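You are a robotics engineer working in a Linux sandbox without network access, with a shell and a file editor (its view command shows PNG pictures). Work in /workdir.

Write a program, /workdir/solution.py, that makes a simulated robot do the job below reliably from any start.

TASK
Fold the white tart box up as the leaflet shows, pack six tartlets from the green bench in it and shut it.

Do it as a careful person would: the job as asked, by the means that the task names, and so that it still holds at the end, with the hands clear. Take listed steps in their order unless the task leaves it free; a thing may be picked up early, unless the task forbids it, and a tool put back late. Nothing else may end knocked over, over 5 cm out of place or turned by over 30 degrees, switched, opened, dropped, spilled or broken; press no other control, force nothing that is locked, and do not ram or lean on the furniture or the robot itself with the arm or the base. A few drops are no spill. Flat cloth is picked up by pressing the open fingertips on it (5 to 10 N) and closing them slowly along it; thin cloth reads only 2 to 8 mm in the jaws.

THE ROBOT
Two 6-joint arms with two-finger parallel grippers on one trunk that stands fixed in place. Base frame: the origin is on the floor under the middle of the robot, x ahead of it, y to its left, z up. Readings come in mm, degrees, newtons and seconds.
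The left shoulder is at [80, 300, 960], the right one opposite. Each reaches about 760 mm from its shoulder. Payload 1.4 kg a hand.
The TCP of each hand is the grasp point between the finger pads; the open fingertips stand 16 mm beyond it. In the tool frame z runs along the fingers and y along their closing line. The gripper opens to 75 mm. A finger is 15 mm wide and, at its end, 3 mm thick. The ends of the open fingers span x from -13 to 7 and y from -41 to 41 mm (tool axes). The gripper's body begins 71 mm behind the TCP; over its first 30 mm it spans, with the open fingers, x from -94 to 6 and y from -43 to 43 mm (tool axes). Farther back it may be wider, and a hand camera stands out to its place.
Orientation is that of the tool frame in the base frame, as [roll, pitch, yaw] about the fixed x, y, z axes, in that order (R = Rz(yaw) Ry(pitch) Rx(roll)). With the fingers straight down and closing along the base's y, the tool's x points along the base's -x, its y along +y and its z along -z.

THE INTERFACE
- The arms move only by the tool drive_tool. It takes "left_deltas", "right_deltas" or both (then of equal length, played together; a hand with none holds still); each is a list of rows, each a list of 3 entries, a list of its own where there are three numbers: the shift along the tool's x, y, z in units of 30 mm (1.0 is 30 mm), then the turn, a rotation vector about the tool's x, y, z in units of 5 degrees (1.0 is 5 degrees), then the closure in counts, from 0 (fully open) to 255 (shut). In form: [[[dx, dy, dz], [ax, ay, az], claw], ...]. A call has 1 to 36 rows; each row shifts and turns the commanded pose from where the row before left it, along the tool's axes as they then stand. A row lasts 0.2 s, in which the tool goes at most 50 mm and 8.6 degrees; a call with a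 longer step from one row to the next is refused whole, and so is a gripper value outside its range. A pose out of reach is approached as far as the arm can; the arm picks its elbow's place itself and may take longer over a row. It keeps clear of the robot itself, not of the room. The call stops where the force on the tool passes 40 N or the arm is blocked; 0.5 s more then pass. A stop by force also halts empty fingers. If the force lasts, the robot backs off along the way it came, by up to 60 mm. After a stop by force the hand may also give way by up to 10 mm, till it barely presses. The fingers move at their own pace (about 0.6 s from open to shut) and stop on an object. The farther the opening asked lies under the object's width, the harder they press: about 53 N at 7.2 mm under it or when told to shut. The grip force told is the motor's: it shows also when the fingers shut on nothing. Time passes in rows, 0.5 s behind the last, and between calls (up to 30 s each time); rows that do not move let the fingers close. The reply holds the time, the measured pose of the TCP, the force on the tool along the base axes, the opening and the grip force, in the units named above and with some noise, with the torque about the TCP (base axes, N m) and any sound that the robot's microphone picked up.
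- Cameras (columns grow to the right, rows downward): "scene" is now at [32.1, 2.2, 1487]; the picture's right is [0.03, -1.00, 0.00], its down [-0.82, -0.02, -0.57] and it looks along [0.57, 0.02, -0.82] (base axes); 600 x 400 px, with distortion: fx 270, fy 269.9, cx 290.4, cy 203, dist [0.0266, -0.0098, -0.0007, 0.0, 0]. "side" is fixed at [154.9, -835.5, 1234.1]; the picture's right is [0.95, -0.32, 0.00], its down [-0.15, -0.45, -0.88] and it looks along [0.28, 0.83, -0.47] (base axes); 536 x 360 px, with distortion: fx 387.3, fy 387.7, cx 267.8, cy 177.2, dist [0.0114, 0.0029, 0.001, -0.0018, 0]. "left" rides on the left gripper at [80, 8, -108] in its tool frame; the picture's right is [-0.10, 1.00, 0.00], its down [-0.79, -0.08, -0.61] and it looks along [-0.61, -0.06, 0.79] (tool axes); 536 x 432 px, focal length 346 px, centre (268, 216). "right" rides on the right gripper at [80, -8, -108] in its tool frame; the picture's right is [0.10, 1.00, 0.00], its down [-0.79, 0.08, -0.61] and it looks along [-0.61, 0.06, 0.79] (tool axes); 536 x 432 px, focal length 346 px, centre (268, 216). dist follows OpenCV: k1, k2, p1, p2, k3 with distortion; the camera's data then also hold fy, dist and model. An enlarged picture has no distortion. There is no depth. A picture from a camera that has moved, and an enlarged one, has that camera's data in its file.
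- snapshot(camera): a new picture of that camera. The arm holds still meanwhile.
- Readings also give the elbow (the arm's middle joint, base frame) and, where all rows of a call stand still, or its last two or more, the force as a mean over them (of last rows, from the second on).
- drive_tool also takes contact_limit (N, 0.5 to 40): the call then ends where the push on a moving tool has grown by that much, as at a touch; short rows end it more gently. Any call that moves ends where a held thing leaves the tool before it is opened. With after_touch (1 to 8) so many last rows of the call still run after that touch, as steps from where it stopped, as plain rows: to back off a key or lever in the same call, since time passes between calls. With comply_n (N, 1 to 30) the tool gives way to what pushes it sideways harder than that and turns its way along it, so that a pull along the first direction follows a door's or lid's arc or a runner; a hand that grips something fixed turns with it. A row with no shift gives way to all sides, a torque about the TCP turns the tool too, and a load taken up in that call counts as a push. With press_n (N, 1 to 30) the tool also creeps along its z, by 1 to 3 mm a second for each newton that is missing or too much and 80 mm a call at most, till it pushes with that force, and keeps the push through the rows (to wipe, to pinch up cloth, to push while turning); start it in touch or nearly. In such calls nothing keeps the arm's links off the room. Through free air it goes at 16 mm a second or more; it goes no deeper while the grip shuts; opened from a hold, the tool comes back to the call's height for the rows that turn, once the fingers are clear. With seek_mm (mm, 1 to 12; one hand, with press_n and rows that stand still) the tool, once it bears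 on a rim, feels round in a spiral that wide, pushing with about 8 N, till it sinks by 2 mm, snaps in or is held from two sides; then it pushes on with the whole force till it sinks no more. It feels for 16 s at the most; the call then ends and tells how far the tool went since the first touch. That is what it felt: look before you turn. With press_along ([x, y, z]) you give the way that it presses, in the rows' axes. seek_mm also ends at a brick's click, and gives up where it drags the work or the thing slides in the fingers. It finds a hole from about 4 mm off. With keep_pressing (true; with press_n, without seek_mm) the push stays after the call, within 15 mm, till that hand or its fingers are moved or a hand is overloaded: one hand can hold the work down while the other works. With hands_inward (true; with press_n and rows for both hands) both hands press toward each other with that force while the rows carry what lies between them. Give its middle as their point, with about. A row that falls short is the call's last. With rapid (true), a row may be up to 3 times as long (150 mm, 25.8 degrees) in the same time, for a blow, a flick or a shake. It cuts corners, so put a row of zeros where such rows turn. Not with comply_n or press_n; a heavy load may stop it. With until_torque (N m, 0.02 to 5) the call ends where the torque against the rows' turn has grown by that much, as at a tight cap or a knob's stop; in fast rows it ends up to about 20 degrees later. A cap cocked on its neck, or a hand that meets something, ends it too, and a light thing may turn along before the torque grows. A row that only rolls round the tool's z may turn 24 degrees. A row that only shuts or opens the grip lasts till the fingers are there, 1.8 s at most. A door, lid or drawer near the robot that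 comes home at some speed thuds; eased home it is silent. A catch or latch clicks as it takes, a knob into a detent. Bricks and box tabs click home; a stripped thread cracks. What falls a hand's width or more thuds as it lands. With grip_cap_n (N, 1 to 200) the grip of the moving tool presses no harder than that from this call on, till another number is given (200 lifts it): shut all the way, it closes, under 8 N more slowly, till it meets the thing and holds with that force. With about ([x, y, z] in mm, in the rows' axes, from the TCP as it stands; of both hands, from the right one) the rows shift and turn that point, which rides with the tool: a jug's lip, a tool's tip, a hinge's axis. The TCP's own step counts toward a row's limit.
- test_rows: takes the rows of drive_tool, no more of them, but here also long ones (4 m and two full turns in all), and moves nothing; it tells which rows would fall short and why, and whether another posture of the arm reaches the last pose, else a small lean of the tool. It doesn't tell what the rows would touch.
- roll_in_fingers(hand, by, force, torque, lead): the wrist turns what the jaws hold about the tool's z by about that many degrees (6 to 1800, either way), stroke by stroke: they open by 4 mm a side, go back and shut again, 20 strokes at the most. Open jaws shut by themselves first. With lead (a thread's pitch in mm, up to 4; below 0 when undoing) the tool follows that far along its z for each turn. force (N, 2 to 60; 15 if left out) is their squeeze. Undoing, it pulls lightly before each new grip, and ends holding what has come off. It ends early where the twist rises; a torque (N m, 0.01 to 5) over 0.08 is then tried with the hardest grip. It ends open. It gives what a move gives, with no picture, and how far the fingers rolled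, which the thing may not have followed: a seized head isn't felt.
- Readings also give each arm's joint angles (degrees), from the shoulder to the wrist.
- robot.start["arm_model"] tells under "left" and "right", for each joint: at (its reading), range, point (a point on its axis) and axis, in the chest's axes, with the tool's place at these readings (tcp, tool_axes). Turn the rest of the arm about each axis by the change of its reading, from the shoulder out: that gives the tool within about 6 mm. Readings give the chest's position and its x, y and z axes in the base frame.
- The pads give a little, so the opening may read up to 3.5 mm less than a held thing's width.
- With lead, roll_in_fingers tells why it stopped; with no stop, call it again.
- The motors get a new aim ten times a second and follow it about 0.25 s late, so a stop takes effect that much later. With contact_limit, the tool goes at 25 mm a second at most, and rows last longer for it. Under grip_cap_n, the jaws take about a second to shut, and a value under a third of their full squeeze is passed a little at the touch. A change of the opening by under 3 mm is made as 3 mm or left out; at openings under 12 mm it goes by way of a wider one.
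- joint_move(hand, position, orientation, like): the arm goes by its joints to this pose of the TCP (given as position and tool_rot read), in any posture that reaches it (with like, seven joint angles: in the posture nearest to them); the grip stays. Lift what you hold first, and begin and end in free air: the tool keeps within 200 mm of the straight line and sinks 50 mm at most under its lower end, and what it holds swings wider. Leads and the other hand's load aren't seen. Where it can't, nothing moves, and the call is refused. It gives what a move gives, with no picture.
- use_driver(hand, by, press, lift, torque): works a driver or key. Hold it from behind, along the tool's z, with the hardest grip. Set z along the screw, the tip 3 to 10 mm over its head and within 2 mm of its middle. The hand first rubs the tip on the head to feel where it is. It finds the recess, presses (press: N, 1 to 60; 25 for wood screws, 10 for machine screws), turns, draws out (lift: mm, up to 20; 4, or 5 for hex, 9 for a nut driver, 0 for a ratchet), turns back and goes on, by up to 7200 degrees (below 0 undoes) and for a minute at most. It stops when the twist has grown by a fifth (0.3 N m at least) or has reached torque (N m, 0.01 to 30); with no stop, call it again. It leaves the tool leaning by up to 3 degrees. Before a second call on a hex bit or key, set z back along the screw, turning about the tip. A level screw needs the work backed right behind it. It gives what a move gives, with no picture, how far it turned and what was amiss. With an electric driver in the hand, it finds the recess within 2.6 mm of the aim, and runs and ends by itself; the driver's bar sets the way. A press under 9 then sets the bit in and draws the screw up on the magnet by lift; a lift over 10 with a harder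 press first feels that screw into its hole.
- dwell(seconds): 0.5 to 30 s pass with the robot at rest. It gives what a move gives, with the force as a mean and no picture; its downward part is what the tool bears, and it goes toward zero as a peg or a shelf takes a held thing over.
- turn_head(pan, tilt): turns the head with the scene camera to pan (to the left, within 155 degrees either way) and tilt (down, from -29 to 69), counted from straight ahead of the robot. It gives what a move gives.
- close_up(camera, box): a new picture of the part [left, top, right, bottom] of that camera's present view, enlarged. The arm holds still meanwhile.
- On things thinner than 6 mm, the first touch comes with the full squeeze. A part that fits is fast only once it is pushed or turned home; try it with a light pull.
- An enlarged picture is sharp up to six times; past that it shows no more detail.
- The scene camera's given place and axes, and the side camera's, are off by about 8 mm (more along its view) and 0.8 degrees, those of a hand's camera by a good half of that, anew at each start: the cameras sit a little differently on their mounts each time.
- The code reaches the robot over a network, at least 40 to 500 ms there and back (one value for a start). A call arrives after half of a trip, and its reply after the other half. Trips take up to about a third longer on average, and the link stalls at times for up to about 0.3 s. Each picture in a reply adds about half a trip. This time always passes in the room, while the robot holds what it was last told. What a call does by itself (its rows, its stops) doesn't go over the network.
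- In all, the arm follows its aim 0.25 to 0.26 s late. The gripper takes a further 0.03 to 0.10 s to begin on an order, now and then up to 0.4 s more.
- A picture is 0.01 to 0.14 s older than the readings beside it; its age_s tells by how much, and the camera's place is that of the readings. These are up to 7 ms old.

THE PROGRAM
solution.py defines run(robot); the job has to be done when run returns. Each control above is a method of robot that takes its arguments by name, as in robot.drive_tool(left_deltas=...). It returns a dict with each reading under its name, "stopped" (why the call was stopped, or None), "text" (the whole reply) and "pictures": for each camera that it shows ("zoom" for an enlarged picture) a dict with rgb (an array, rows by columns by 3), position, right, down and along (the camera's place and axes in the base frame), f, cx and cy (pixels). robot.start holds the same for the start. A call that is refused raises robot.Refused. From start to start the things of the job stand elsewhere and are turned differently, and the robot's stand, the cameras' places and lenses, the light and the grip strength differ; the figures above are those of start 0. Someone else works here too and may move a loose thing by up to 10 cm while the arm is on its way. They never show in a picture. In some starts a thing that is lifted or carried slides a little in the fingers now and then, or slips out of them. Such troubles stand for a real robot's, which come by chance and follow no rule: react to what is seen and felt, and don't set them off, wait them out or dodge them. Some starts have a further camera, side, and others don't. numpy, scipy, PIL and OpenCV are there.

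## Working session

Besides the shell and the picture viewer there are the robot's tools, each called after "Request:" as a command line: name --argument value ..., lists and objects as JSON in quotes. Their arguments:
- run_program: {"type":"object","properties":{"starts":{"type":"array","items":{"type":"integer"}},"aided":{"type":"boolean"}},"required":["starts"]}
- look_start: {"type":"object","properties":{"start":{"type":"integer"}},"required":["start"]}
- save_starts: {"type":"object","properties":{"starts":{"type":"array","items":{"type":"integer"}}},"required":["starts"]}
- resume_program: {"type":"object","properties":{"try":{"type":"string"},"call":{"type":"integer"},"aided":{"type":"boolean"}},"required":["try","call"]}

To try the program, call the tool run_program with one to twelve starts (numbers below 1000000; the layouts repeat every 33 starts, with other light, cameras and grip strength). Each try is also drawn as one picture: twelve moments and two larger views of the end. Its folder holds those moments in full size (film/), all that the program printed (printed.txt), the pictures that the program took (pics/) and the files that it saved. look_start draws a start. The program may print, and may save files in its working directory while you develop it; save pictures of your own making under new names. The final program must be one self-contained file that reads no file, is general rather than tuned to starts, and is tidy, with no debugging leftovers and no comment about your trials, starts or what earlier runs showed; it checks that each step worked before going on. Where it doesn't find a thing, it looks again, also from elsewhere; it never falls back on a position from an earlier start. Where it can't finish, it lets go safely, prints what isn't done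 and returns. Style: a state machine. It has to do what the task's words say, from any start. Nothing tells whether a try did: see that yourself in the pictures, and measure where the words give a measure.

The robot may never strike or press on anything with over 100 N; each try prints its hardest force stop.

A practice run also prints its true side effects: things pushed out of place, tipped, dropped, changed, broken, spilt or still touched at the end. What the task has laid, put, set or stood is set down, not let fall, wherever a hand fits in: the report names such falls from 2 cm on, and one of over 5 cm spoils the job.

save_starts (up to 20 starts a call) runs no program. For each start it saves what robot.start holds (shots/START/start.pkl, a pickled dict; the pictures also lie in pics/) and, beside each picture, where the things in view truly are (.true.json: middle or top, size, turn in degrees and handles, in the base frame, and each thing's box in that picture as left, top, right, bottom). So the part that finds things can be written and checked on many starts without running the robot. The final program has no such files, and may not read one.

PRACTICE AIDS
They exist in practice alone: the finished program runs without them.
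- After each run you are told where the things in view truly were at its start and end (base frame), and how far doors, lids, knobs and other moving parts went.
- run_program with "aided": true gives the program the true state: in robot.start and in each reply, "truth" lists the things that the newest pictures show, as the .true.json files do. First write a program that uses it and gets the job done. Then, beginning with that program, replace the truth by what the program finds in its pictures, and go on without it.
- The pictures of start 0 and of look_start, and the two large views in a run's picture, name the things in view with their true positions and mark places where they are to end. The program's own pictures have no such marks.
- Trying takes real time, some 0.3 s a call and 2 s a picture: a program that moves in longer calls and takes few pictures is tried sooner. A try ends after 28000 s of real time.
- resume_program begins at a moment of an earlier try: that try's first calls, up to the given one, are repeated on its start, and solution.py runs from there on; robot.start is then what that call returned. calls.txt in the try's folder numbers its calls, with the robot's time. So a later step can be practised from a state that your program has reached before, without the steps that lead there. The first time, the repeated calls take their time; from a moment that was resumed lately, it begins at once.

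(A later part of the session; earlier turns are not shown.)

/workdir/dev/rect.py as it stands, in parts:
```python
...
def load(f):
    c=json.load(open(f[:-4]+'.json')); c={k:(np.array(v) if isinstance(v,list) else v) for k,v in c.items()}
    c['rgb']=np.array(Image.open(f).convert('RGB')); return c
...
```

View /workdir/m.png

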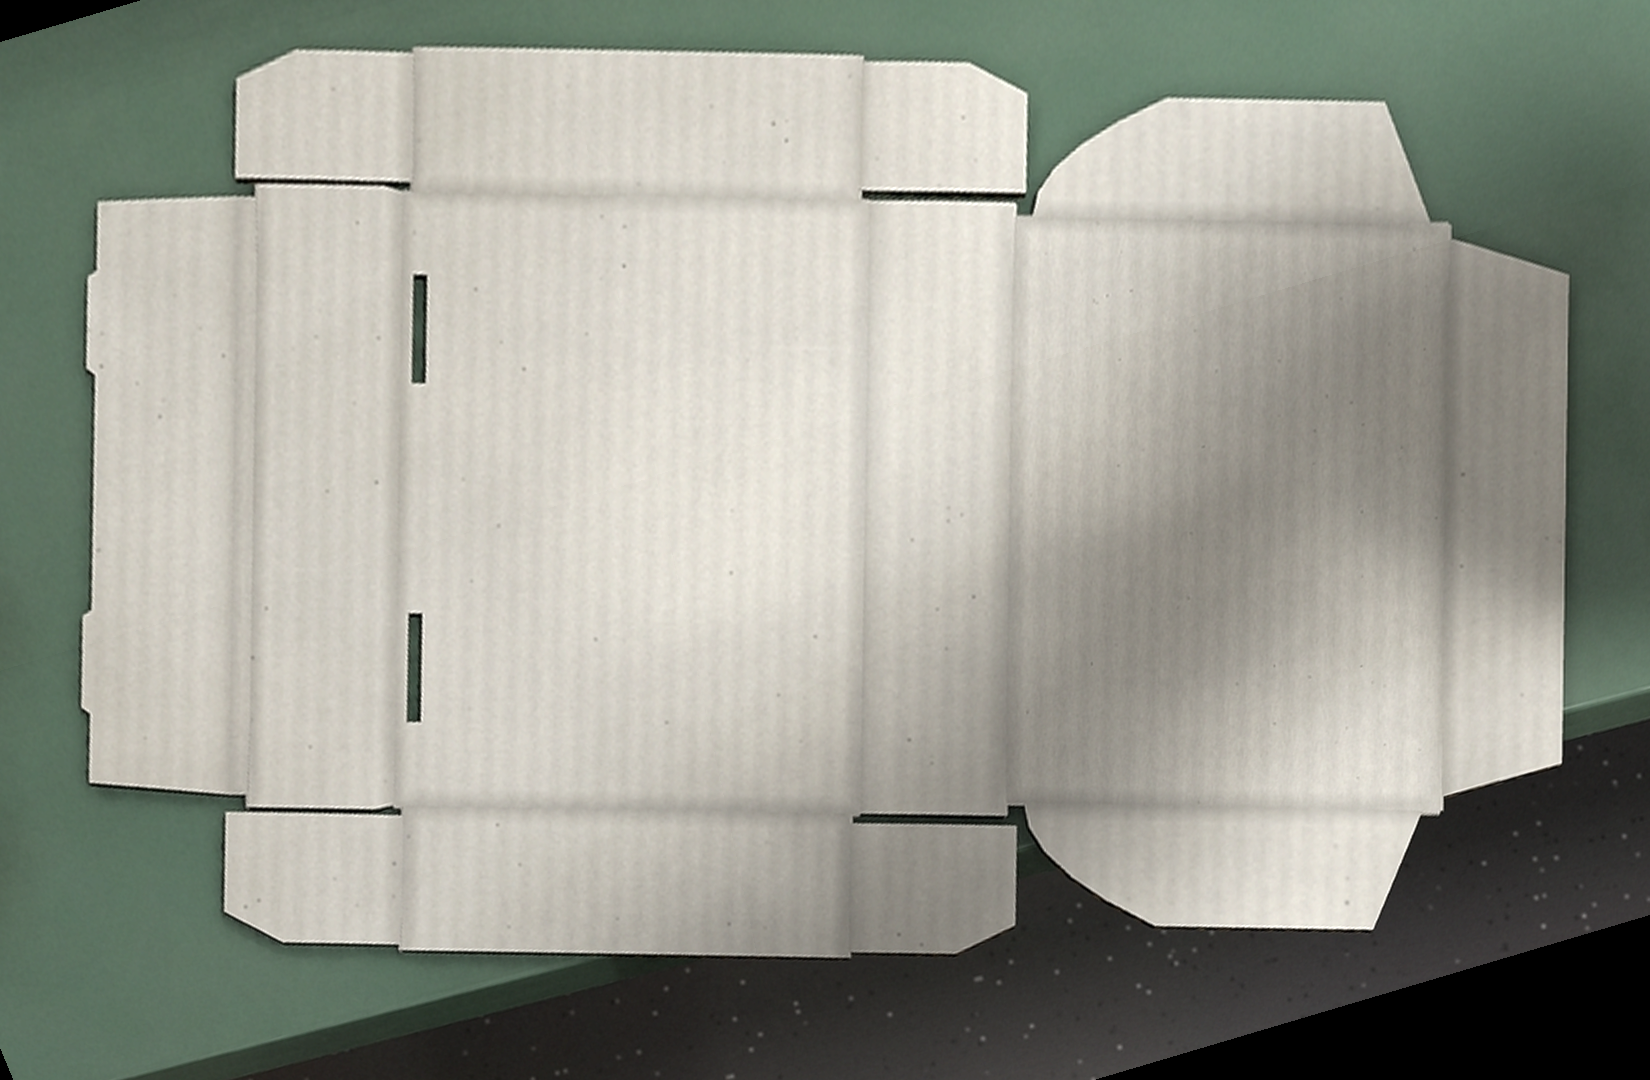

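```bash
cd /workdir; cat > dev/lib.py <<'EOF'
import numpy as np, json, pickle, cv2
from scipy.spatial.transform import Rotation as Rot

UP = np.array([0., 0., 1.])
SIGN = {'left': 1, 'right': -1}
LIMITS = np.array([[-148, 173], [-88, 118], [2, 175], [-88, 88], [2, 178], [-118, 118]], float)
WRIST = np.array([-44., 0., -166.3])


def unit(v):
    v = np.asarray(v, float)
    return v / np.linalg.norm(v)


def turn(axis, deg):
    return Rot.from_rotvec(unit(axis) * np.radians(deg)).as_matrix()


def rotvec(R):
    return np.degrees(Rot.from_matrix(R).as_rotvec())


def from_rotvec(v):
    return Rot.from_rotvec(np.radians(v)).as_matrix()


def pose(p, R):
    T = np.eye(4)
    T[:3, :3] = R
    T[:3, 3] = p
    return T


def frame(z, x):
    z = unit(z)
    x = unit(np.asarray(x, float) - z * (z @ np.asarray(x, float)))
    return np.column_stack([x, np.cross(z, x), z])


def apply(T, p):
    return np.asarray(p, float) @ T[:3, :3].T + T[:3, 3]


def forward(hand, q, links=False):
    s = SIGN[hand]
    az = np.radians(-s * q[0])
    rad = np.array([np.cos(az), np.sin(az), 0])
    side = np.cross(UP, rad)
    way = lambda a: np.sin(np.radians(a)) * rad + np.cos(np.radians(a)) * UP
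    a3 = q[1] + q[2] + q[3]
    base = np.array([60., 300. * s, 960.])
    sh = base + 20 * rad
    el = sh + 264 * way(q[1])
    wr = el + 252.2 * way(q[1] + q[2] - 13.75)
    w = wr + 74 * way(a3)
    n = -way(a3 + 90)
    R = turn(s * n, q[4] - 90) @ frame(way(a3), -n) @ turn(UP, -s * q[5])
    T = pose(w - R @ WRIST, R)
    if links:
        return T, np.array([base, sh, el, wr, w, w]), np.array([-s * UP, side, side, side, s * n, -s * R[:, 2]])
    return T


def jacobian(hand, q):
    T, P, A = forward(hand, q, True)
    return np.vstack([np.cross(A, T[:3, 3] - P).T, A.T])


def inverse(hand, T):
    s = SIGN[hand]
    R = T[:3, :3]
    w = apply(T, WRIST) - [60., 300. * s, 960.]
    az = np.arctan2(w[1], w[0])
    rad = np.array([np.cos(az), np.sin(az), 0])
    side = np.cross(UP, rad)
    z = R[:, 2]
    a3 = np.degrees(np.arctan2(z @ rad, z[2])) % 360
    way = lambda a: np.sin(np.radians(a)) * rad + np.cos(np.radians(a)) * UP
    n = -way(a3 + 90)
    q5 = 90 + s * np.degrees(np.arcsin(np.clip(z @ np.cross(n, way(a3)), -1, 1)))
    R0 = turn(s * n, q5 - 90) @ frame(way(a3), -n)
    D = R0.T @ R
    q6 = -s * np.degrees(np.arctan2(D[1, 0], D[0, 0]))
    v = w - 20 * rad - 74 * way(a3)
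    d = np.hypot(v @ rad, v[2])
    c = (d * d - 264 ** 2 - 252.2 ** 2) / (2 * 264 * 252.2)
    if c > 1:
        bend = -(d - 516.2)
        a1 = np.degrees(np.arctan2(v @ rad, v[2]))
        return np.array([-s * np.degrees(az), a1, bend, a3 - a1 - 13.75, q5, q6])
    bend = np.arccos(max(c, -1))
    a1 = np.degrees(np.arctan2(v @ rad, v[2]) - np.arctan2(252.2 * np.sin(bend), 264 + 252.2 * np.cos(bend)))
    q3 = np.degrees(bend) + 13.75
    return np.array([-s * np.degrees(az), a1, q3, a3 - a1 - q3, q5, q6])


def margin(hand, T):
    q = inverse(hand, T)
    lo = LIMITS[:, 0].copy(); lo[2] = 25
    return min((q - lo).min(), (LIMITS[:, 1] - q).min())


def project(p, X):
    d = np.asarray(X, float) - p['position']
    z = d @ p['along']
    x, y = (d @ p['right']) / z, (d @ p['down']) / z
    if 'dist' in p:
        k1, k2, p1, p2, k3 = p['dist']
        r2 = x * x + y * y
        g = 1 + k1 * r2 + k2 * r2 ** 2 + k3 * r2 ** 3
        x, y = x * g + 2 * p1 * x * y + p2 * (r2 + 2 * x * x), y * g + p1 * (r2 + 2 * y * y) + 2 * p2 * x * y
    return np.stack([p['cx'] + p['f'] * x, p['cy'] + p.get('fy', p['f']) * y], -1)


def read_pose(r, hand):
    return pose(r[hand + '_position'], Rot.from_euler('xyz', r[hand + '_tool_rot'], degrees=True).as_matrix())


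def read_joints(r, hand):
    return np.delete(np.array(r[hand + '_joint angles'], float), 2)


def blend(A, B, t):
    return pose(A[:3, 3] + t * (B[:3, 3] - A[:3, 3]), A[:3, :3] @ from_rotvec(t * rotvec(A[:3, :3].T @ B[:3, :3])))


def row(A, B, claw):
    R = A[:3, :3]
    return [(R.T @ (B[:3, 3] - A[:3, 3]) / 30).tolist(), (rotvec(R.T @ B[:3, :3]) / 5).tolist(), float(claw)]
EOF
cat > dev/exp_base.py <<'EOF'

LOG = open('log.txt', 'w')
np.set_printoptions(precision=1, suppress=True, linewidth=200)
def log(*a):
    print(*a, file=LOG); LOG.flush()

class Bot:
    def __init__(s, robot):
        s.robot = robot; s.r = robot.start
        s.cmd = {h: read_pose(s.r, h) for h in SIGN}
        s.claw = {h: (0 if s.r[h+'_grip_width']>70 else 255) for h in SIGN}
        s.data = []
    def pose(s, h): return read_pose(s.r, h)
    def jump(s, h, T):
        s.r = s.robot.joint_move(hand=h, position=T[:3,3].tolist(), orientation=Rot.from_matrix(T[:3,:3]).as_euler('xyz',degrees=True).tolist())
        s.cmd[h] = T.copy()
    def go(s, h, path, claw=None, step=30, deg=7, hold=0, **kw):
        if isinstance(path, np.ndarray): path=[path]
        if claw is not None: s.claw[h]=claw
        P=[s.cmd[h]]
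        for B in path:
            A=P[-1]
            n=int(np.ceil(max(np.linalg.norm(B[:3,3]-A[:3,3])/step, np.linalg.norm(rotvec(A[:3,:3].T@B[:3,:3]))/deg,1e-6)))
            P+=[blend(A,B,(i+1)/n) for i in range(n)]
        P+=[P[-1]]*hold
        for k in range(0,len(P)-1,36):
            Q=P[k:k+37]
            s.r=s.robot.drive_tool(**{h+'_deltas':[row(a,b,s.claw[h]) for a,b in zip(Q,Q[1:])]},**kw)
            s.cmd[h]=Q[-1]
            if s.r['stopped']:
                log('STOPPED',s.r['stopped']); break
        s.data.append((h,s.cmd[h].copy(),{k:v for k,v in s.r.items() if k not in('pictures',)}))
        return s.r
    def rel(s,h,d,**kw):
        T=s.cmd[h].copy();T[:3,3]+=d
        return s.go(h,T,**kw)
    def show(s,h,tag=''):
        M=s.pose(h);C=s.cmd[h]
        log(tag,h,'t',s.r['time'],'pos',M[:3,3],'err',M[:3,3]-C[:3,3],'rot',rotvec(M[:3,:3]@C[:3,:3].T),'dq',read_joints(s.r,h)-inverse(h,C),'F',np.array(s.r.get(h+'_mean force',s.r[h+'_ft_force'])),'w',s.r[h+'_grip_width'])
    def zoom(s,X,mm=150,cam='scene'):
        p=s.cams[cam] if hasattr(s,'cams') else s.robot.start['pictures'][cam]
        u,v=project(p,X); k=p['f']*mm/np.linalg.norm(X-p['position'])
        H,W=p['rgb'].shape[:2]
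        r=s.robot.close_up(camera=cam,box=[float(max(u-k,0)),float(max(v-k*2/3,0)),float(min(u+k,W)),float(min(v+k*2/3,H))])
        return r
    def angles(s,r=None):
        return {t['name'][15:]:t['now'] for t in (r or s.r).get('truth',[]) if 'now' in t and 'tart box' in t['name']}
    def save(s): pickle.dump(s.data,open('data.pkl','wb'))
EOF
cat > dev/t.py <<'EOF'
from lib import *
for s in range(5):
    d=pickle.load(open(f'/workdir/shots/{s}/start.pkl','rb'))
    for h in SIGN:
        q=read_joints(d,h);T=read_pose(d,h)
        print(h,np.round(inverse(h,T)-q,2),np.round(forward(h,q)[:3,3]-T[:3,3],1))
q=np.array([20,30,100,20,50,60.])
for h in SIGN: print(inverse(h,forward(h,q)))
print(forward('right',[27.1, 6.9, 130.1, -45.9, 27.8, 54.7]), Rot.from_matrix(forward('right',[27.1, 6.9, 130.1, -45.9, 27.8, 54.7])[:3,:3]).as_euler('xyz',degrees=True))
EOF
cd dev; python3 t.py; cd ..
cat > dev/e1.py <<'EOF'
def run(robot):
    b=Bot(robot); h='right'
    b.jump('left',pose([250,480,1000],frame([0,0,-1],[-1,-.5,0])))
    D=frame([0,0,-1],[-1,0,0])
    b.go(h,pose([400,-80,830],D),claw=255,hold=2); b.show(h,'start')
    for ax in range(3):
        for k in (3,3,3,3,3,3,-3,-3,-3,-3,-3,-3):
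            d=np.zeros(3);d[ax]=k
            b.rel(h,d,hold=2);b.show(h,f'{ax} {k}')
    b.rel(h,[0,0,-70],contact_limit=4);b.show(h,'touch'); log(b.r['text'])
    b.rel(h,[0,0,0],hold=2);b.show(h,'stay')
    b.rel(h,[0,0,40],hold=2);b.show(h,'up')
    b.jump(h,pose([400,-80,830],D)); b.show(h,'jump')
    b.rel(h,[0,0,-40],hold=2);b.show(h,'down')
    for i in range(10):
        b.rel(h,[0,0,-4],hold=2);b.show(h,'press')
    for i in range(6):
        b.rel(h,[0,5,0],hold=2);b.show(h,'drag')
    b.rel(h,[0,0,80],hold=2);b.show(h,'up')
    rng=np.random.default_rng(0)
    for i in range(25):
        T=pose([420,-150,900]+rng.uniform(-1,1,3)*[80,120,50],from_rotvec(rng.uniform(-1,1,3)*[30,20,40]+[0,-15,0])@D)
        b.go(h,T,hold=3);b.show(h,'rand')
    b.save()
EOF
cat > dev/mk.sh <<'EOF'
#!/bin/sh
cd /workdir; cat dev/lib.py dev/exp_base.py "$@" > solution.py; python3 -m py_compile solution.py
EOF
chmod +x dev/mk.sh; dev/mk.sh dev/e1.py
```

```text
left [-0.04 -0.05 -0.02 -0.03  0.01 -0.04] [-0.2 -0.3 -0.3]
right [-0.02  0.03 -0.08  0.05  0.01 -0.03] [-0.2  0.  -0.2]
left [-0.07  0.06 -0.05  0.02 -0.1   0.03] [-0.2  0.1  0.1]
right [ 0.05 -0.08 -0.06  0.01  0.03 -0.05] [-0.  -0.2 -0.6]
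left [-0.03  0.05 -0.04  0.06 -0.   -0.03] [ 0.  -0.1  0. ]
right [ 0.03  0.09 -0.09  0.09  0.01  0.04] [ 0.2 -0.1  0.1]
left [-0.03 -0.03 -0.   -0.    0.03 -0.03] [-0.2 -0.2 -0.2]
right [ 0.04 -0.02  0.01  0.06  0.07  0.04] [ 0.3  0.1 -0.1]
left [-0.01 -0.04 -0.01 -0.02 -0.04 -0.  ] [-0.1  0.1 -0.2]
right [-0.03  0.09 -0.14  0.09 -0.    0.07] [-0.3  0.  -0.1]
[ 20.  30. 100.  20.  50.  60.]
[ 20.  30. 100.  20.  50.  60.]
[[-8.25833720e-01 -5.63783004e-01  1.21404876e-02  3.25340245e+02]
 [ 4.97782486e-03  1.42399655e-02  9.99886216e-01  1.98428301e+01]
 [-5.63891735e-01  8.25800186e-01 -8.95343066e-03  1.05608758e+03]
 [ 0.00000000e+00  0.00000000e+00  0.00000000e+00  1.00000000e+00]] [ 90.62118379  34.32536674 179.65464609]
```

Request:
run_program --starts '[0]' --aided true

```text
start 0: the program ran to its end; ended at 147 s after 85 calls; force stops 0; side effects: none; picture: runs/004_start0/film.png
truly, at the start (base frame, mm): white tart box middle [441.0, -94.0, 751.0], turned 165.0 degrees; tartlet middle [388.0, 171.0, 760.0], turned -89.0 degrees; white tart box inside top [441.0, -96.0, 753.0], turned 165.0 degrees; tartlet middle [389.0, 295.0, 760.0], turned -41.0 degrees; tartlet middle [580.0, 150.0, 760.0], turned 87.0 degrees; tartlet middle [463.0, 152.0, 760.0], turned -25.0 degrees; tartlet middle [619.0, 256.0, 760.0], turned 123.0 degrees; tartlet middle [482.0, 294.0, 760.0], turned 22.0 degrees; white tart box right side middle [317.0, -60.0, 751.0], turned to 0.0 degrees (shut 90.0, open 0.0); white tart box right back ear middle [290.0, -160.0, 751.0], turned to 0.0 degrees (shut 90.0, open 0.0); white tart box right front ear middle [345.0, 41.0, 751.0], turned to -0.0 degrees (shut 90.0, open 0.0); white tart box back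 wall middle [414.0, -194.0, 751.0], turned to -0.0 degrees (shut 90.0, open 0.0); white tart box right lid wing middle [273.0, -261.0, 751.0], turned to 0.0 degrees (shut 90.0, open 0.0); white tart box front wall middle [468.0, 6.0, 751.0], turned to -0.0 degrees (shut 90.0, open 0.0); white tart box wall top middle [476.0, 33.0, 751.0], turned to -0.0 degrees (shut 90.0, open 0.0); white tart box inner wall middle [483.0, 59.0, 751.0], turned to -0.0 degrees (shut 90.0, open 0.0)
truly, at the end (base frame, mm): white tart box middle [441.0, -86.0, 752.0], turned 165.0 degrees; tartlet middle [388.0, 171.0, 760.0], turned -89.0 degrees; white tart box inside top [440.0, -87.0, 753.0], turned 165.0 degrees; tartlet middle [389.0, 295.0, 760.0], turned -41.0 degrees; tartlet middle [580.0, 150.0, 760.0], turned 87.0 degrees; tartlet middle [463.0, 152.0, 760.0], turned -25.0 degrees; tartlet middle [619.0, 256.0, 760.0], turned 123.0 degrees; tartlet middle [482.0, 294.0, 760.0], turned 22.0 degrees; white tart box right side middle [317.0, -52.0, 752.0], turned to 0.0 degrees (shut 90.0, open 0.0); white tart box right front ear middle [344.0, 49.0, 752.0], turned to 0.0 degrees (shut 90.0, open 0.0); white tart box right back ear middle [290.0, -152.0, 752.0], turned to 0.0 degrees (shut 90.0, open 0.0); white tart box front wall middle [468.0, 15.0, 752.0], turned to 0.0 degrees (shut 90.0, open 0.0); white tart box wall top middle [475.0, 41.0, 752.0], turned to -0.0 degrees (shut 90.0, open 0.0); white tart box inner wall middle [483.0, 68.0, 752.0], turned to -0.0 degrees (shut 90.0, open 0.0); white tart box back wall middle [414.0, -186.0, 752.0], turned to 0.0 degrees (shut 90.0, open 0.0); white tart box right lid wing middle [273.0, -253.0, 752.0], turned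 to 0.0 degrees (shut 90.0, open 0.0)
truly, parts that move: white tart box right side turns from 90 (shut) to 0 (open) degrees: 0 at the start, 0 to 0 on the way, 0 at the end; white tart box right back ear turns from 90 (shut) to 0 (open) degrees: 0 at the start, 0 to 0 on the way, 0 at the end; white tart box right front ear turns from 90 (shut) to 0 (open) degrees: -0 at the start, -0 to -0 on the way, 0 at the end; white tart box back wall turns from 90 (shut) to 0 (open) degrees: -0 at the start, -0 to -0 on the way, 0 at the end; white tart box right lid wing turns from 90 (shut) to 0 (open) degrees: 0 at the start, 0 to 0 on the way, 0 at the end; white tart box front wall turns from 90 (shut) to 0 (open) degrees: -0 at the start, -0 to -0 on the way, 0 at the end; white tart box wall top turns from 90 (shut) to 0 (open) degrees: -0 at the start, -0 to -0 on the way, -0 at the end; white tart box inner wall turns from 90 (shut) to 0 (open) degrees: -0 at the start, -0 to -0 on the way, -0 at the end
```

```bash
cd /workdir; cat $(ls -d runs/* | tail -1)/log.txt | cut -c1-190 | sed 's/ right t [0-9.]*//; s/  */ /g; s/ w 0.*//' | grep -v '^left_\|^chest'
```

```text
start pos [392.2 -84.7 835.2] err [-7.8 -4.7 5.2] rot [-1.2 0.6 -0.8] dq [ 0.2 -1.4 1.3 1.2 0.7 1. ] F [-8.7 -4. -0.2]
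0 3 pos [397.4 -82. 836.4] err [-5.6 -2. 6.4] rot [-0.8 0. -0.6] dq [ 0.4 -1.5 1.2 0.7 0.7 0.9] F [-10.1 -4.2 0.1]
0 3 pos [401.7 -80.5 836.1] err [-4.3 -0.5 6.1] rot [-0.6 -0.4 -0.5] dq [ 0.4 -1.6 1.2 0.2 0.7 1. ] F [-10.3 -4.8 -0.1]
0 3 pos [405.2 -80.2 835.3] err [-3.8 -0.2 5.3] rot [-0.4 -0.6 -0.6] dq [ 0.4 -1.6 1.4 -0.1 0.7 1. ] F [-10.6 -5.3 -0.1]
0 3 pos [409.1 -79.3 836.1] err [-2.9 0.7 6.1] rot [-0.2 -1. -0.6] dq [ 0.4 -1.8 1.6 -0.6 0.7 1. ] F [-11.1 -5. -0.2]
0 3 pos [414.1 -78. 836.4] err [-0.9 2. 6.4] rot [ 0.1 -1.5 -0.6] dq [ 0.4 -1.8 1.6 -1. 0.7 1. ] F [-11.1 -4.7 -0.6]
0 3 pos [417.9 -77.5 835.5] err [-0.1 2.5 5.5] rot [ 0.2 -1.7 -0.6] dq [ 0.5 -1.8 1.5 -1.3 0.7 1. ] F [-11.3 -5.3 -0.5]
0 -3 pos [418.3 -77.3 835.6] err [3.3 2.7 5.6] rot [ 0.2 -1.7 -0.6] dq [ 0.3 -1.1 0.4 -0.9 0.7 0.8] F [-4. -1.2 0.8]
0 -3 pos [417.2 -77.5 834.5] err [5.2 2.5 4.5] rot [ 0.1 -1.6 -0.5] dq [ 0.1 -0.5 -0.5 -0.4 0.7 0.6] F [3.7 2.6 1.8]
0 -3 pos [412.2 -79.7 831. ] err [3.2 0.3 1. ] rot [-0.4 -0.7 -0.5] dq [ 0.1 0.1 -0.5 -0. 0.7 0.6] F [5.8 3.2 1.4]
0 -3 pos [406.4 -82.4 827.1] err [ 0.4 -2.4 -2.9] rot [-0.9 0.3 -0.4] dq [-0.1 0.6 -0.5 0.4 0.7 0.4] F [7.4 4. 0.2]
0 -3 pos [402.2 -83.7 824.4] err [-0.8 -3.7 -5.6] rot [-1.3 1. -0.3] dq [-0.1 1.2 -0.6 0.9 0.6 0.2] F [ 8.7 4.6 -0.1]
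0 -3 pos [397.8 -86. 821.3] err [-2.2 -6. -8.7] rot [-1.7 1.6 -0.3] dq [-0.3 1.8 -0.8 1.2 0.6 -0. ] F [10. 5.1 -0.9]
1 3 pos [397.5 -85.2 821.3] err [-2.5 -8.2 -8.7] rot [-1.7 1.6 -0.2] dq [-0.5 1.5 -0.2 0.9 0.6 -0.3] F [ 6.6 2.3 -1.2]
1 3 pos [396.2 -83.4 821.3] err [-3.8 -9.4 -8.7] rot [-1.7 1.7 0. ] dq [-0.6 1.1 0.4 0.7 0.6 -0.6] F [ 1.9 -0.5 -1.4]
1 3 pos [395.4 -82. 821.7] err [ -4.6 -11. -8.3] rot [-1.7 1.7 0.3] dq [-0.6 0.8 1. 0.5 0.6 -0.9] F [-1. -1.6 -2.2]
1 3 pos [395. -77.9 822.4] err [-5. -9.9 -7.6] rot [-1.5 1.4 0.4] dq [-0.5 0.4 1.4 0.2 0.6 -0.9] F [-4.2 -3.7 -2.2]
1 3 pos [399.5 -73.1 826.4] err [-0.5 -8.1 -3.6] rot [-1. 0.4 0.4] dq [-0.6 0.1 0.8 -0. 0.6 -1. ] F [-5.6 -4.6 -1.5]
1 3 pos [398.4 -69.9 827.1] err [-1.6 -7.9 -2.9] rot [-0.9 0.3 0.4] dq [-0.5 -0.3 1.4 -0.3 0.6 -0.9] F [-5.6 -5. -1.4]
1 -3 pos [398.9 -69.9 827.2] err [-1.1 -4.9 -2.8] rot [-0.8 0.2 0.4] dq [-0.2 0.1 0.6 -0.1 0.6 -0.6] F [-2.8 -2.3 -0.9]
1 -3 pos [399.6 -70.7 827.4] err [-0.4 -2.7 -2.6] rot [-0.8 0.2 0.3] dq [-0. 0.4 -0. 0.2 0.6 -0.3] F [ 1.9 1.2 -0.5]
1 -3 pos [400.1 -71.4 827.2] err [ 0.1 -0.4 -2.8] rot [-0.8 0.1 0.2] dq [ 0.2 0.8 -0.7 0.4 0.6 -0. ] F [5.4 3. 0.5]
1 -3 pos [397.1 -73.6 824.9] err [-2.9 0.4 -5.1] rot [-1.1 0.7 0.2] dq [ 0.4 1. -0.6 0.6 0.6 0.3] F [6.6 4.7 0.1]
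1 -3 pos [397.2 -76.6 823.8] err [-2.8 0.4 -6.2] rot [-1.3 1. -0.2] dq [ 0.5 1.4 -0.8 0.9 0.6 0.6] F [ 7.9 5.9 -0.1]
1 -3 pos [393.5 -80.8 820.1] err [-6.5 -0.8 -9.9] rot [-1.7 1.7 -0.4] dq [ 0.5 1.7 -0.3 0.9 0.6 0.9] F [ 9.4 6.6 -0.9]
2 3 pos [393.4 -81. 820.3] err [ -6.6 -1. -12.7] rot [-1.7 1.7 -0.4] dq [0.5 1.9 0. 0.4 0.6 0.9] F [ 7.2 5.4 -2.2]
2 3 pos [393.3 -81.4 821.5] err [ -6.7 -1.4 -14.5] rot [-1.7 1.7 -0.4] dq [ 0.5 2. 0.3 -0. 0.6 0.9] F [ 4.1 3.9 -2.9]
2 3 pos [393.8 -81.6 822.6] err [ -6.2 -1.6 -16.4] rot [-1.6 1.6 -0.5] dq [ 0.4 2. 0.7 -0.5 0.6 0.9] F [ 3.1 2.9 -3.4]
2 3 pos [394.5 -81.2 825.1] err [ -5.5 -1.2 -16.9] rot [-1.5 1.3 -0.5] dq [ 0.4 1.9 1. -1. 0.6 0.9] F [ 2.9 2.8 -3. ]
2 3 pos [394.8 -81.3 827. ] err [ -5.2 -1.3 -18. ] rot [-1.4 1.2 -0.5] dq [ 0.4 1.8 1.4 -1.5 0.6 0.9] F [ 1.5 1.8 -4. ]
2 3 pos [393.3 -82.1 828.3] err [ -6.7 -2.1 -19.7] rot [-1.6 1.6 -0.5] dq [ 0.4 2. 1.6 -1.4 0.6 0.9] F [-0.8 0.7 -5. ]
2 -3 pos [393.6 -82. 828.3] err [ -6.4 -2. -16.7] rot [-1.6 1.5 -0.5] dq [ 0.4 1.8 1.2 -0.9 0.6 0.9] F [-1.4 0. -3.9]
2 -3 pos [394. -81.8 828.3] err [ -6. -1.8 -13.7] rot [-1.5 1.4 -0.5] dq [ 0.4 1.6 0.8 -0.3 0.6 0.9] F [-0.9 0.5 -3.3]
2 -3 pos [394.7 -81.6 828.1] err [ -5.3 -1.6 -10.9] rot [-1.5 1.3 -0.5] dq [0.3 1.4 0.4 0. 0.6 0.9] F [ 2.4 2.6 -2.2]
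2 -3 pos [395.1 -81.5 827.9] err [-4.9 -1.5 -8.1] rot [-1.4 1.2 -0.5] dq [0.3 1.2 0. 0.5 0.6 0.9] F [ 2.3 2. -1.6]
2 -3 pos [395.2 -81.5 827.9] err [-4.8 -1.5 -5.1] rot [-1.4 1.2 -0.5] dq [ 0.3 1. -0.2 1. 0.6 0.9] F [ 2.2 2.4 -1. ]
2 -3 pos [396. -80.7 827.5] err [-4. -0.7 -2.5] rot [-1.2 1. -0.5] dq [ 0.3 0.7 -0.5 1.3 0.6 0.9] F [3.8 2.8 0.2]
touch pos [402.6 -77. 773.5] err [ 2.6 3. 13.5] rot [ 0.1 -1.2 -0.6] dq [ 0.4 -1.8 -0.2 1. 0.6 0.9] F [0.8 1.4 2.9]
time: 53.9
right_position: [402.6, -77.0, 773.5]
right_tool_rot: [179.9, 1.2, 179.4]
right_ft_force: [0.8, 1.4, 2.9]
right_moment: [-0.12, 0.08, -0.11]
right_grip_width: 0.0
right_gripper_force: 40.8
right_joint angles: [30.2, 49.0, 0.0, 82.9, 47.1, 90.6, 30.7]
right_elbow: [248.9, -190.0, 1133.0]
right joints allow a turn about the tool's z of: [90.0, -150.0]
head pan, tilt: [1.6, 55.0]
stay pos [403.1 -76.8 773.2] err [ 3.1 3.2 13.2] rot [ 0.1 -1.3 -0.6] dq [ 0.3 -1.8 -0.2 0.8 0.6 0.9] F [0. 1.4 3.4]
up pos [392.8 -83.1 781.8] err [ -7.2 -3.1 -18.2] rot [-1.5 1.5 -0.6] dq [ 0.3 2.1 1.1 -1.2 0.6 0.9] F [-1.8 0.3 -4.6]
jump pos [398.7 -80.2 813.1] err [ -1.3 -0.2 -16.9] rot [-0.8 0.2 -0.6] dq [ 0.3 1.6 1.3 -2.3 0.6 0.8] F [-0.3 0.7 -2.8]
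down pos [403.9 -76.8 804.2] err [ 3.9 3.2 14.2] rot [ 0.1 -1.3 -0.6] dq [ 0.3 -1.5 -1.1 1.4 0.6 0.8] F [0.5 1.6 3.4]
press pos [404.1 -76.9 800. ] err [ 4.1 3.1 14. ] rot [ 0.1 -1.3 -0.6] dq [ 0.3 -1.5 -1. 1.3 0.5 0.9] F [0.1 1. 3.6]
press pos [404.6 -76.4 796.1] err [ 4.6 3.6 14.1] rot [ 0.2 -1.4 -0.6] dq [ 0.3 -1.5 -1. 1.2 0.5 0.9] F [0.5 0.8 3.4]
press pos [404.7 -76.4 791.4] err [ 4.7 3.6 13.4] rot [ 0.1 -1.2 -0.6] dq [ 0.3 -1.3 -1.2 1.4 0.5 0.9] F [0.1 0.7 3.3]
press pos [404.6 -76.5 787.5] err [ 4.6 3.5 13.5] rot [ 0.2 -1.4 -0.6] dq [ 0.3 -1.5 -0.8 1.1 0.5 0.9] F [0.7 1. 3.5]
press pos [404.2 -76.7 784.6] err [ 4.2 3.3 14.6] rot [ 0.2 -1.3 -0.6] dq [ 0.2 -1.7 -0.7 1.2 0.5 0.8] F [0.2 1.2 3.5]
press pos [404. -77. 781.] err [ 4. 3. 15.] rot [ 0.2 -1.3 -0.6] dq [ 0.2 -1.9 -0.5 1.2 0.5 0.8] F [0.2 1. 3.9]
press pos [404.3 -76.9 776.5] err [ 4.3 3.1 14.5] rot [ 0.1 -1.3 -0.6] dq [ 0.2 -1.7 -0.7 1.2 0.5 0.8] F [0.1 1.1 3.2]
press pos [404.7 -76.5 772. ] err [ 4.7 3.5 14. ] rot [ 0.2 -1.3 -0.6] dq [ 0.2 -1.6 -0.7 1.1 0.5 0.8] F [-0.1 1.1 3.6]
press pos [404.5 -76.6 768.9] err [ 4.5 3.4 14.9] rot [ 0.1 -1.2 -0.6] dq [ 0.2 -1.7 -0.8 1.4 0.5 0.9] F [-0.2 0.6 5.3]
press pos [404.6 -76.8 768.8] err [ 4.6 3.2 18.8] rot [ 0.1 -1.2 -0.6] dq [ 0.2 -2.2 -1. 2. 0.5 0.8] F [0.5 0.7 7.3]
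drag pos [403.5 -75.4 768.8] err [ 3.5 -0.4 18.8] rot [ 0.1 -1.2 -0.5] dq [-0.2 -2.7 0. 1.5 0.5 0.3] F [-4.8 -3.1 7. ]
drag pos [402.9 -74.6 768.4] err [ 2.9 -4.6 18.4] rot [-0. -1. -0.4] dq [-0.5 -3. 0.6 1.4 0.5 -0.2] F [-9.1 -6.7 6.8]
drag pos [403. -73.8 768.5] err [ 3. -8.8 18.5] rot [-0.2 -0.6 -0.4] dq [-1.1 -3. 0.8 1.8 0.5 -0.7] F [-8.4 -8.3 7. ]
drag pos [402.9 -72. 768.5] err [ 2.9 -12. 18.5] rot [-0.7 -0.5 -0. ] dq [-1.1 -3. 0.9 2. 0.9 -1.1] F [-8.1 -8.3 7. ]
drag pos [402.8 -67.9 768.7] err [ 2.8 -12.9 18.7] rot [-0.9 -0.6 0.4] dq [-1.1 -3.1 1.1 2. 1.1 -1.4] F [-7.9 -8.7 7.2]
drag pos [402.9 -63.5 768.8] err [ 2.9 -13.5 18.8] rot [-1. -0.6 0.5] dq [-1.2 -3.1 1.2 2. 1.2 -1.6] F [-8. -9. 6.6]
up pos [398.8 -58.8 813.6] err [ -1.2 -8.8 -16.4] rot [-1.5 0.7 0.5] dq [-0.5 1.3 1.7 -1.6 0.9 -1. ] F [-0.3 -1.2 -4.1]
rand pos [ 437.5 -203.2 844.2] err [-4.4 2.1 -9.9] rot [-0.2 2.3 -0.8] dq [ 0.1 2.4 -1.6 1.8 -0.9 1. ] F [ 8.5 5.9 -1.4]
rand pos [432.5 -95.9 893.5] err [ -4.6 -1. -10.9] rot [-1.9 1.7 0.9] dq [ 0.4 1.5 -0.6 1.3 1.1 -0.8] F [9.2 2.6 0. ]
rand pos [ 478.4 -255.9 929. ] err [1.2 6. 6. ] rot [ 1.3 -1.3 -0.4] dq [ 0.3 -0.9 -0.2 -0.3 -1.1 0.7] F [-14.7 -2.9 -4.1]
rand pos [ 386.9 -169.1 845.9] err [-1.1 -0.5 -6.9] rot [-0.4 3.1 0.7] dq [-0.3 2.7 -2.3 2. -1.1 -1.2] F [ 8.6 5.3 -0.8]
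rand pos [ 440.2 -178.9 949.8] err [ 1.7 -1. 0.1] rot [-0.6 -0.7 -0.6] dq [ 0. -0.6 0.6 -1. 0.8 0.7] F [-8.5 0.3 -3.3]
rand pos [ 447.6 -178.7 858.4] err [-2.6 -2. -5.1] rot [0.3 1.9 0.9] dq [-0.5 1.5 -1.1 1.5 -1.1 -1.1] F [ 8.6 -0.1 -0.1]
rand pos [417.2 -53.9 948.5] err [-0.5 2.6 5.1] rot [ 1.7 -0.4 1. ] dq [-0.1 -1.4 1.1 -1.3 -1.2 -1.1] F [-9.7 -7.7 -4.1]
rand pos [ 431.6 -189. 880.9] err [-3.5 -0.1 -8.3] rot [-0.4 2.3 -0.9] dq [ 0.2 1.3 -0.4 1. 0.6 1. ] F [ 8.3 1.3 -0.4]
rand pos [353.5 -71.9 931. ] err [ 0.1 -1.7 2.3] rot [ 1.7 -0.7 0.7] dq [-0.5 -2.1 2.6 -2.2 -0.7 -1.3] F [-8.5 -7.2 -2.9]
rand pos [ 395.1 -237.6 891.8] err [ 1.3 -3.7 -3.2] rot [-0.6 2.2 -1.2] dq [-0.3 1.7 -1.9 2.3 0.8 0.5] F [6.9 1.2 0.6]
rand pos [ 401.9 -221.4 860.2] err [-2.8 1. 1.1] rot [ 1.6 -0.5 -0.9] dq [-0.5 -1.2 1.6 -1.3 -1.2 1. ] F [-7.4 -2.2 -1.3]
rand pos [373.1 -44. 889.6] err [ 1.2 -0.1 3.1] rot [1.6 0.2 0.7] dq [-0.5 -1.6 1.6 -1.6 -1.2 -1.4] F [-7. -9.2 -1.6]
rand pos [400.7 -49.7 880.8] err [ -9.8 -8.8 -19.2] rot [-3.2 3. -0.8] dq [0.1 2. 1.3 1.1 0.6 0.9] F [ 1.2 1.5 -3.1]
rand pos [ 489.2 -164.3 914.7] err [ -2.6 -4.7 -11.1] rot [-1.2 1.6 -1.2] dq [-0.2 1.2 0.5 0.2 0.7 0.8] F [-2.9 -0.3 -3.4]
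rand pos [ 409.1 -102.6 912.6] err [ 2.8 -8.9 -8.5] rot [-1.9 1.5 -0.1] dq [-1. 1.8 -1.3 2.1 0.5 -1.4] F [7.9 1.4 0.5]
rand pos [484.4 -48.5 865.8] err [ -4. -10.8 14.3] rot [ 1.8 -5.1 -4.4] dq [ -1. -9.1 53.4 -10.4 0.6 3.6] F [-13. -6.8 -1.5]
rand pos [347. -40.7 935.8] err [-16.8 -4.1 -3.2] rot [ 1.2 -1.8 -1.9] dq [ 1.3 -5.3 7.7 -4.6 1.5 2.9] F [7. 3.4 2.3]
rand pos [451.8 -48.9 887.3] err [-16.5 -0.5 10.7] rot [ 3.5 -3.9 -3.2] dq [ 0.9 -8.9 13.2 -9.2 0.6 4.1] F [-9.6 -5.2 -2.1]
rand pos [335.4 -98.5 910.5] err [-11.1 -4.2 -0.9] rot [ 2. -4.3 -2.2] dq [ 0.6 -7.3 10.8 -7.2 0.1 3. ] F [-4.3 -5.3 -1.7]
rand pos [ 353.3 -108.8 918.5] err [-108. 38.1 -24.4] rot [-0.4 -9.1 -6. ] dq [ 11.9 -32.4 99.2 -29.4 -0.3 19.8] F [-9.4 -5.9 -2.8]
rand pos [ 284. -124.6 909.4] err [-111.1 42.1 -37.2] rot [-0.6 -5.6 -6.3] dq [ 22.4 -15.3 24.1 -5.4 14.1 26.5] F [3.8 3.1 1.9]
rand pos [ 374.9 -183.7 837.8] err [-107.2 32.1 -24.7] rot [-0.9 -7.7 -6. ] dq [ 11.4 -19.7 37.2 -19.1 6.5 17.5] F [-6.4 -2.7 -0.3]
rand pos [ 372.3 -104.5 854. ] err [-97.3 31. -24.8] rot [-1. -8.5 -4.9] dq [ 11.1 -23.1 44.3 -26. 5.8 16. ] F [-7.2 -5.8 -0.5]
rand pos [ 384.2 -148.4 874.8] err [-109.3 32.9 -30.5] rot [-2.8 -5.6 -4.2] dq [ 9.8 -27.5 50.3 -27.9 5.5 13.6] F [ 7.2 3.1 -0.1]
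rand pos [321.2 -8.4 827.3] err [-83.8 43.2 -27. ] rot [ 0.1 -6.8 -6.3] dq [ 15.7 -8.8 21.8 -20.4 13.8 17.8] F [ 0.4 -0.3 3.8]
```

```bash
cd /workdir/dev; cat > t.py <<'EOF'
from lib import *
np.set_printoptions(precision=2, suppress=True, linewidth=200)
D=pickle.load(open('../runs/004_start0/data.pkl','rb'))[:-11]
X=[];Y=[];Q=[]
for h,C,r in D:
    q=inverse(h,read_pose(r,h)); qc=inverse(h,C)
    J=jacobian(h,q); J[:3]/=1000
    tau=J.T@np.r_[r.get(h+'_mean force',r[h+'_ft_force']),r[h+'_moment']]
    X.append(np.radians(q-qc));Y.append(tau);Q.append(q)
X=np.array(X);Y=np.array(Y)
for j in range(6):
    A=np.c_[X[:,j],np.ones(len(X))];k,*_=np.linalg.lstsq(A,Y[:,j],rcond=None)
    print(j,k,'res',np.std(Y[:,j]-A@k),'deg',np.degrees(np.std(Y[:,j]-A@k)/k[0]))
print([ (t['name'],t.get('now')) for t in D[-1][2].get('truth',[])])
EOF
python3 t.py
```

```text
0 [41.84 -0.01] res 0.34901023847028934 deg 0.4779909972805603
1 [8.02 0.03] res 1.2125860090355298 deg 8.660841508125381
2 [99.84 -0.16] res 1.3267797551812928 deg 0.7614198472479862
3 [-21.7    0.39] res 1.6724688387038789 deg -4.41620366926762
4 [ 5.14 -0.02] res 0.17075139784747054 deg 1.9028797653164855
5 [ 9.85 -0.02] res 0.159393153253906 deg 0.9268747635540227
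[('white tart box', None), ('tartlet', None), ('white tart box inside', None), ('tartlet', None), ('tartlet', None), ('tartlet', None), ('tartlet', None), ('tartlet', None), ('white tart box left back ear', 0.0), ('white tart box back wall', 0.0), ('white tart box left side', 0.0), ('white tart box left lid wing', 0.0), ('white tart box lid', -0.0), ('white tart box left front ear', 0.0), ('white tart box front wall', 0.0), ('white tart box right back ear', 0.0)]
```

```bash
cd /workdir/dev; cat > t.py <<'EOF'
from lib import *
np.set_printoptions(precision=2, suppress=True, linewidth=200)
D=pickle.load(open('../runs/004_start0/data.pkl','rb'))[:-11]
X=[];Y=[];Q=[]
for h,C,r in D:
    q=inverse(h,read_pose(r,h)); qc=inverse(h,C)
    J=jacobian(h,q); J[:3]/=1000
    tau=J.T@np.r_[r.get(h+'_mean force',r[h+'_ft_force']),r[h+'_moment']]
    X.append(np.degrees(np.radians(q-qc)));Y.append(tau);Q.append(q)
X=np.array(X);Y=np.array(Y)
for i in list(range(0,38,2))+list(range(55,len(X))): print(X[i],Y[i])
EOF
python3 t.py
```

```text
[ 0.18 -1.42  1.37  1.18  0.72  0.98] [ 0.4   1.4   3.23  2.43 -0.06 -0.04]
[ 0.44 -1.48  1.09  0.34  0.72  0.95] [ 0.49  1.49  3.63  2.75 -0.11 -0.11]
[ 0.46 -1.82  1.62 -0.56  0.67  1.05] [ 0.61  1.53  3.76  2.85 -0.14 -0.12]
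[ 0.47 -1.86  1.75 -1.46  0.67  1.06] [ 0.55  1.63  3.83  2.88 -0.07 -0.15]
[ 0.17 -0.51 -0.43 -0.5   0.71  0.66] [ 0.09 -1.32 -1.81 -1.08 -0.05  0.16]
[-0.09  0.7  -0.49  0.5   0.63  0.31] [-0.28 -1.16 -2.67 -1.97  0.1   0.23]
[-0.31  1.79 -0.75  1.2   0.68 -0.02] [-0.4  -1.08 -3.32 -2.59  0.16  0.23]
[-0.57  1.19  0.33  0.8   0.63 -0.58] [-0.53  0.42 -0.09 -0.31  0.35 -0.07]
[-0.51  0.45  1.31  0.21  0.59 -0.92] [-0.24  1.66  2.25  1.26  0.31 -0.24]
[-0.49 -0.31  1.31 -0.28  0.62 -0.89] [-0.3   1.54  2.62  1.71  0.3  -0.32]
[-0.03  0.4  -0.05  0.23  0.58 -0.33] [-0.01 -0.09 -0.58 -0.53  0.08  0.04]
[ 0.47  1.05 -0.51  0.62  0.59  0.27] [ 0.09 -1.02 -2.5  -1.84 -0.05  0.21]
[ 0.53  1.71 -0.3   0.92  0.59  0.91] [ 0.08 -1.13 -3.41 -2.65 -0.08  0.37]
[ 0.47  1.93  0.41 -0.01  0.59  0.86] [ 0.29  0.34 -1.22 -1.45 -0.07  0.28]
[ 0.42  1.86  1.02 -0.99  0.63  0.91] [ 0.19  0.53 -0.77 -1.17  0.01  0.22]
[ 0.37  1.98  1.53 -1.32  0.56  0.86] [ 0.31  1.81  0.95 -0.27  0.02  0.13]
[ 0.36  1.53  0.85 -0.42  0.58  0.86] [ 0.26  1.28  0.77 -0.05 -0.03  0.15]
[0.33 1.17 0.12 0.46 0.59 0.83] [ 0.1   0.27 -0.59 -0.72  0.04  0.18]
[ 0.34  0.75 -0.52  1.25  0.52  0.83] [ 0.04 -0.55 -1.4  -0.98 -0.03  0.18]
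[-1.14 -3.1   1.12  1.94  1.08 -1.54] [-1.08 -0.76  2.59  2.92  0.37 -0.45]
[-1.16 -3.12  1.16  1.97  1.17 -1.66] [-1.09 -0.48  2.77  2.95  0.46 -0.51]
[-0.48  1.33  1.63 -1.57  0.9  -0.98] [-0.22  1.59  0.94 -0.1   0.32 -0.16]
[ 0.12  2.42 -1.66  1.88 -0.92  1.  ] [ 1.29 -0.59 -2.75 -2.19 -0.35  0.07]
[ 0.48  1.58 -0.62  1.43  1.12 -0.84] [-0.84 -0.52 -2.77 -1.97  0.35  0.27]
[ 0.3  -0.92 -0.25 -0.18 -1.06  0.71] [-0.67  1.9   3.71  3.09 -0.33  0.11]
[-0.37  2.6  -2.18  1.98 -1.14 -1.25] [ 0.7  -0.69 -2.97 -2.17 -0.12  0.01]
[ 0.06 -0.51  0.54 -0.96  0.78  0.61] [1.03 1.2  2.74 1.78 0.04 0.05]
[-0.53  1.47 -1.1   1.59 -1.08 -1.16] [-0.97 -0.67 -2.64 -1.85  0.28  0.02]
[-0.06 -1.41  1.14 -1.3  -1.16 -1.03] [-0.29  1.75  3.5   2.89 -0.03 -0.46]
[ 0.19  1.4  -0.41  1.03  0.6   1.  ] [-0.54 -0.36 -2.53 -1.71  0.29  0.1 ]
[-0.5  -2.06  2.53 -2.24 -0.72 -1.37] [-0.1   1.26  3.13  2.37  0.15 -0.53]
[-0.29  1.82 -1.94  2.26  0.82  0.53] [-0.18 -0.52 -2.36 -1.47  0.1   0.32]
[-0.44 -1.26  1.57 -1.23 -1.19  1.  ] [-0.23  1.06  3.    1.77 -0.03  0.09]
[-0.46 -1.55  1.44 -1.54 -1.19 -1.38] [-1.01  1.31  3.24  2.46 -0.08 -0.16]
[0.08 2.09 1.2  1.19 0.64 0.83] [ 0.12  1.29  0.38 -0.35 -0.03  0.1 ]
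[-0.25  1.19  0.46  0.27  0.77  0.82] [ 0.1   1.53  1.52  0.66 -0.05  0.17]
```

```bash
cd /workdir/dev; cat > t.py <<'EOF'
from lib import *
from scipy.optimize import least_squares
np.set_printoptions(precision=2, suppress=True, linewidth=200)
D=pickle.load(open('../runs/004_start0/data.pkl','rb'))[:-11]
X=[];Y=[];Js=[]
for h,C,r in D:
    q=inverse(h,read_pose(r,h)); qc=inverse(h,C)
    J=jacobian(h,q); J[:3]/=1000
    X.append(np.radians(q-qc));Y.append(np.r_[r.get(h+'_mean force',r[h+'_ft_force']),r[h+'_moment']]);Js.append(J)
X=np.array(X);Y=np.array(Y)
def m1(p): return np.array([np.linalg.pinv(J[:3].T)@(p[:6]*x) for J,x in zip(Js,X)])
def m2(p): return np.array([np.linalg.solve(J@J.T+np.diag([p[6]]*3+[p[7]]*3),J@(p[:6]*x))[:3] for J,x in zip(Js,X)])
def m3(p): return np.array([np.linalg.solve(J.T,p[:6]*x)[:3] for J,x in zip(Js,X)])
for m in (m1,m2,m3):
    o=least_squares(lambda p:(m(p)-Y[:,:3]).ravel(),[80,80,80,10,10,10,.001,1.])
    print(o.x,np.std(m(o.x)-Y[:,:3],0))
for j in range(3,6):
    t=np.array([J[3:,j]@y[3:] for J,y in zip(Js,Y)])
    print(j,np.polyfit(X[:,j],t,1),np.corrcoef(X[:,j],t)[0,1])
EOF
python3 t.py
```

```text
[ 44.21  43.24 176.69  30.93  17.83 119.76   0.     1.  ] [4.05 2.09 1.57]
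[48.99 52.03 39.66 11.2  24.95  7.5   0.   -0.01] [2.61 1.23 1.  ]
[45.37 44.32 29.57 10.2  26.34  7.87  0.    1.  ] [2.58 1.28 1.14]
3 [ 3.68 -0.  ] 0.6646630855208162
4 [5.33 0.01] 0.8003732825359987
5 [4.77 0.01] 0.9257424539530114
```

```bash
cd /workdir/dev; cat >> t.py <<'EOF'
def m4(p): return np.array([np.linalg.solve(J@J.T+np.diag([p[6]]*3+[p[7]]*3),J@(p[:6]*(x-np.radians(p[8:14])))) for J,x in zip(Js,X)])
w=np.array([1,1,1,10,10,10])
for sel in (slice(0,56),slice(0,None)):
  o=least_squares(lambda p:((m4(p)-Y)*w)[sel].ravel(),[80,80,80,10,10,10,.001,.1,0,0,0,0,0,0])
  print(o.x,o.x[6:8]*1000,np.std((m4(o.x)-Y)[sel],0))
  def m5(p): return np.array([np.linalg.pinv(J[:3].T)@(p[:6]*(x-np.radians(p[6:12]))) for J,x in zip(Js,X)])
  o=least_squares(lambda p:((m5(p)-Y[:,:3]))[sel].ravel(),[80,80,80,10,10,10,0,0,0,0,0,0])
  print(o.x,np.std((m5(o.x)-Y[:,:3])[sel],0))
  def m6(p): return np.array([np.linalg.solve(J.T,p[:6]*(x-np.radians(p[6:12])))[:3] for J,x in zip(Js,X)])
  o=least_squares(lambda p:((m6(p)-Y[:,:3]))[sel].ravel(),[80,80,80,10,10,10,0,0,0,0,0,0])
  print(o.x,np.std((m6(o.x)-Y[:,:3])[sel],0))
EOF
python3 t.py
```

```text
[ 44.21  43.24 176.69  30.93  17.83 119.76   0.     1.  ] [4.05 2.09 1.57]
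[48.99 52.03 39.66 11.2  24.95  7.5   0.   -0.01] [2.61 1.23 1.  ]
[45.37 44.32 29.57 10.2  26.34  7.87  0.    1.  ] [2.58 1.28 1.14]
3 [ 3.68 -0.  ] 0.6646630855208162
4 [5.33 0.01] 0.8003732825359987
5 [4.77 0.01] 0.9257424539530114
[ 39.39  33.72 142.78  38.19  37.17  34.7   -0.03   8.97  -0.23  -0.26   0.31  -0.18  -0.24  -0.62] [ -25.46 8973.89] [2.92 1.56 1.81 0.05 0.07 0.03]
[  68.11   31.2   230.44   57.7     1.11  -95.51   19.54    3.44   -1.59   -4.35 1475.83   74.52] [3.33 1.23 1.07]
[  56.02   46.36   39.85    7.57 -804.      3.7  -147.66    6.15    7.32   37.33    0.68 2238.29] [1.6  0.88 0.84]
[ 45.8   39.94 162.61  38.39  49.66  54.24  -0.01   9.73  -0.13  -0.65   0.32  -0.9   -0.01  -0.33] [  -8.03 9734.54] [3.91 2.09 1.6  0.05 0.07 0.03]
[ 55.85  44.89 192.68  49.5   15.63  41.15   2.51  -4.49   1.7   -6.56  17.58  -8.35] [3.89 2.07 1.62]
[51.57 44.3  30.12  9.4  23.36  4.96 -1.26 -0.38 -0.54 -1.91 -0.83 13.02] [2.58 1.27 1.16]
```

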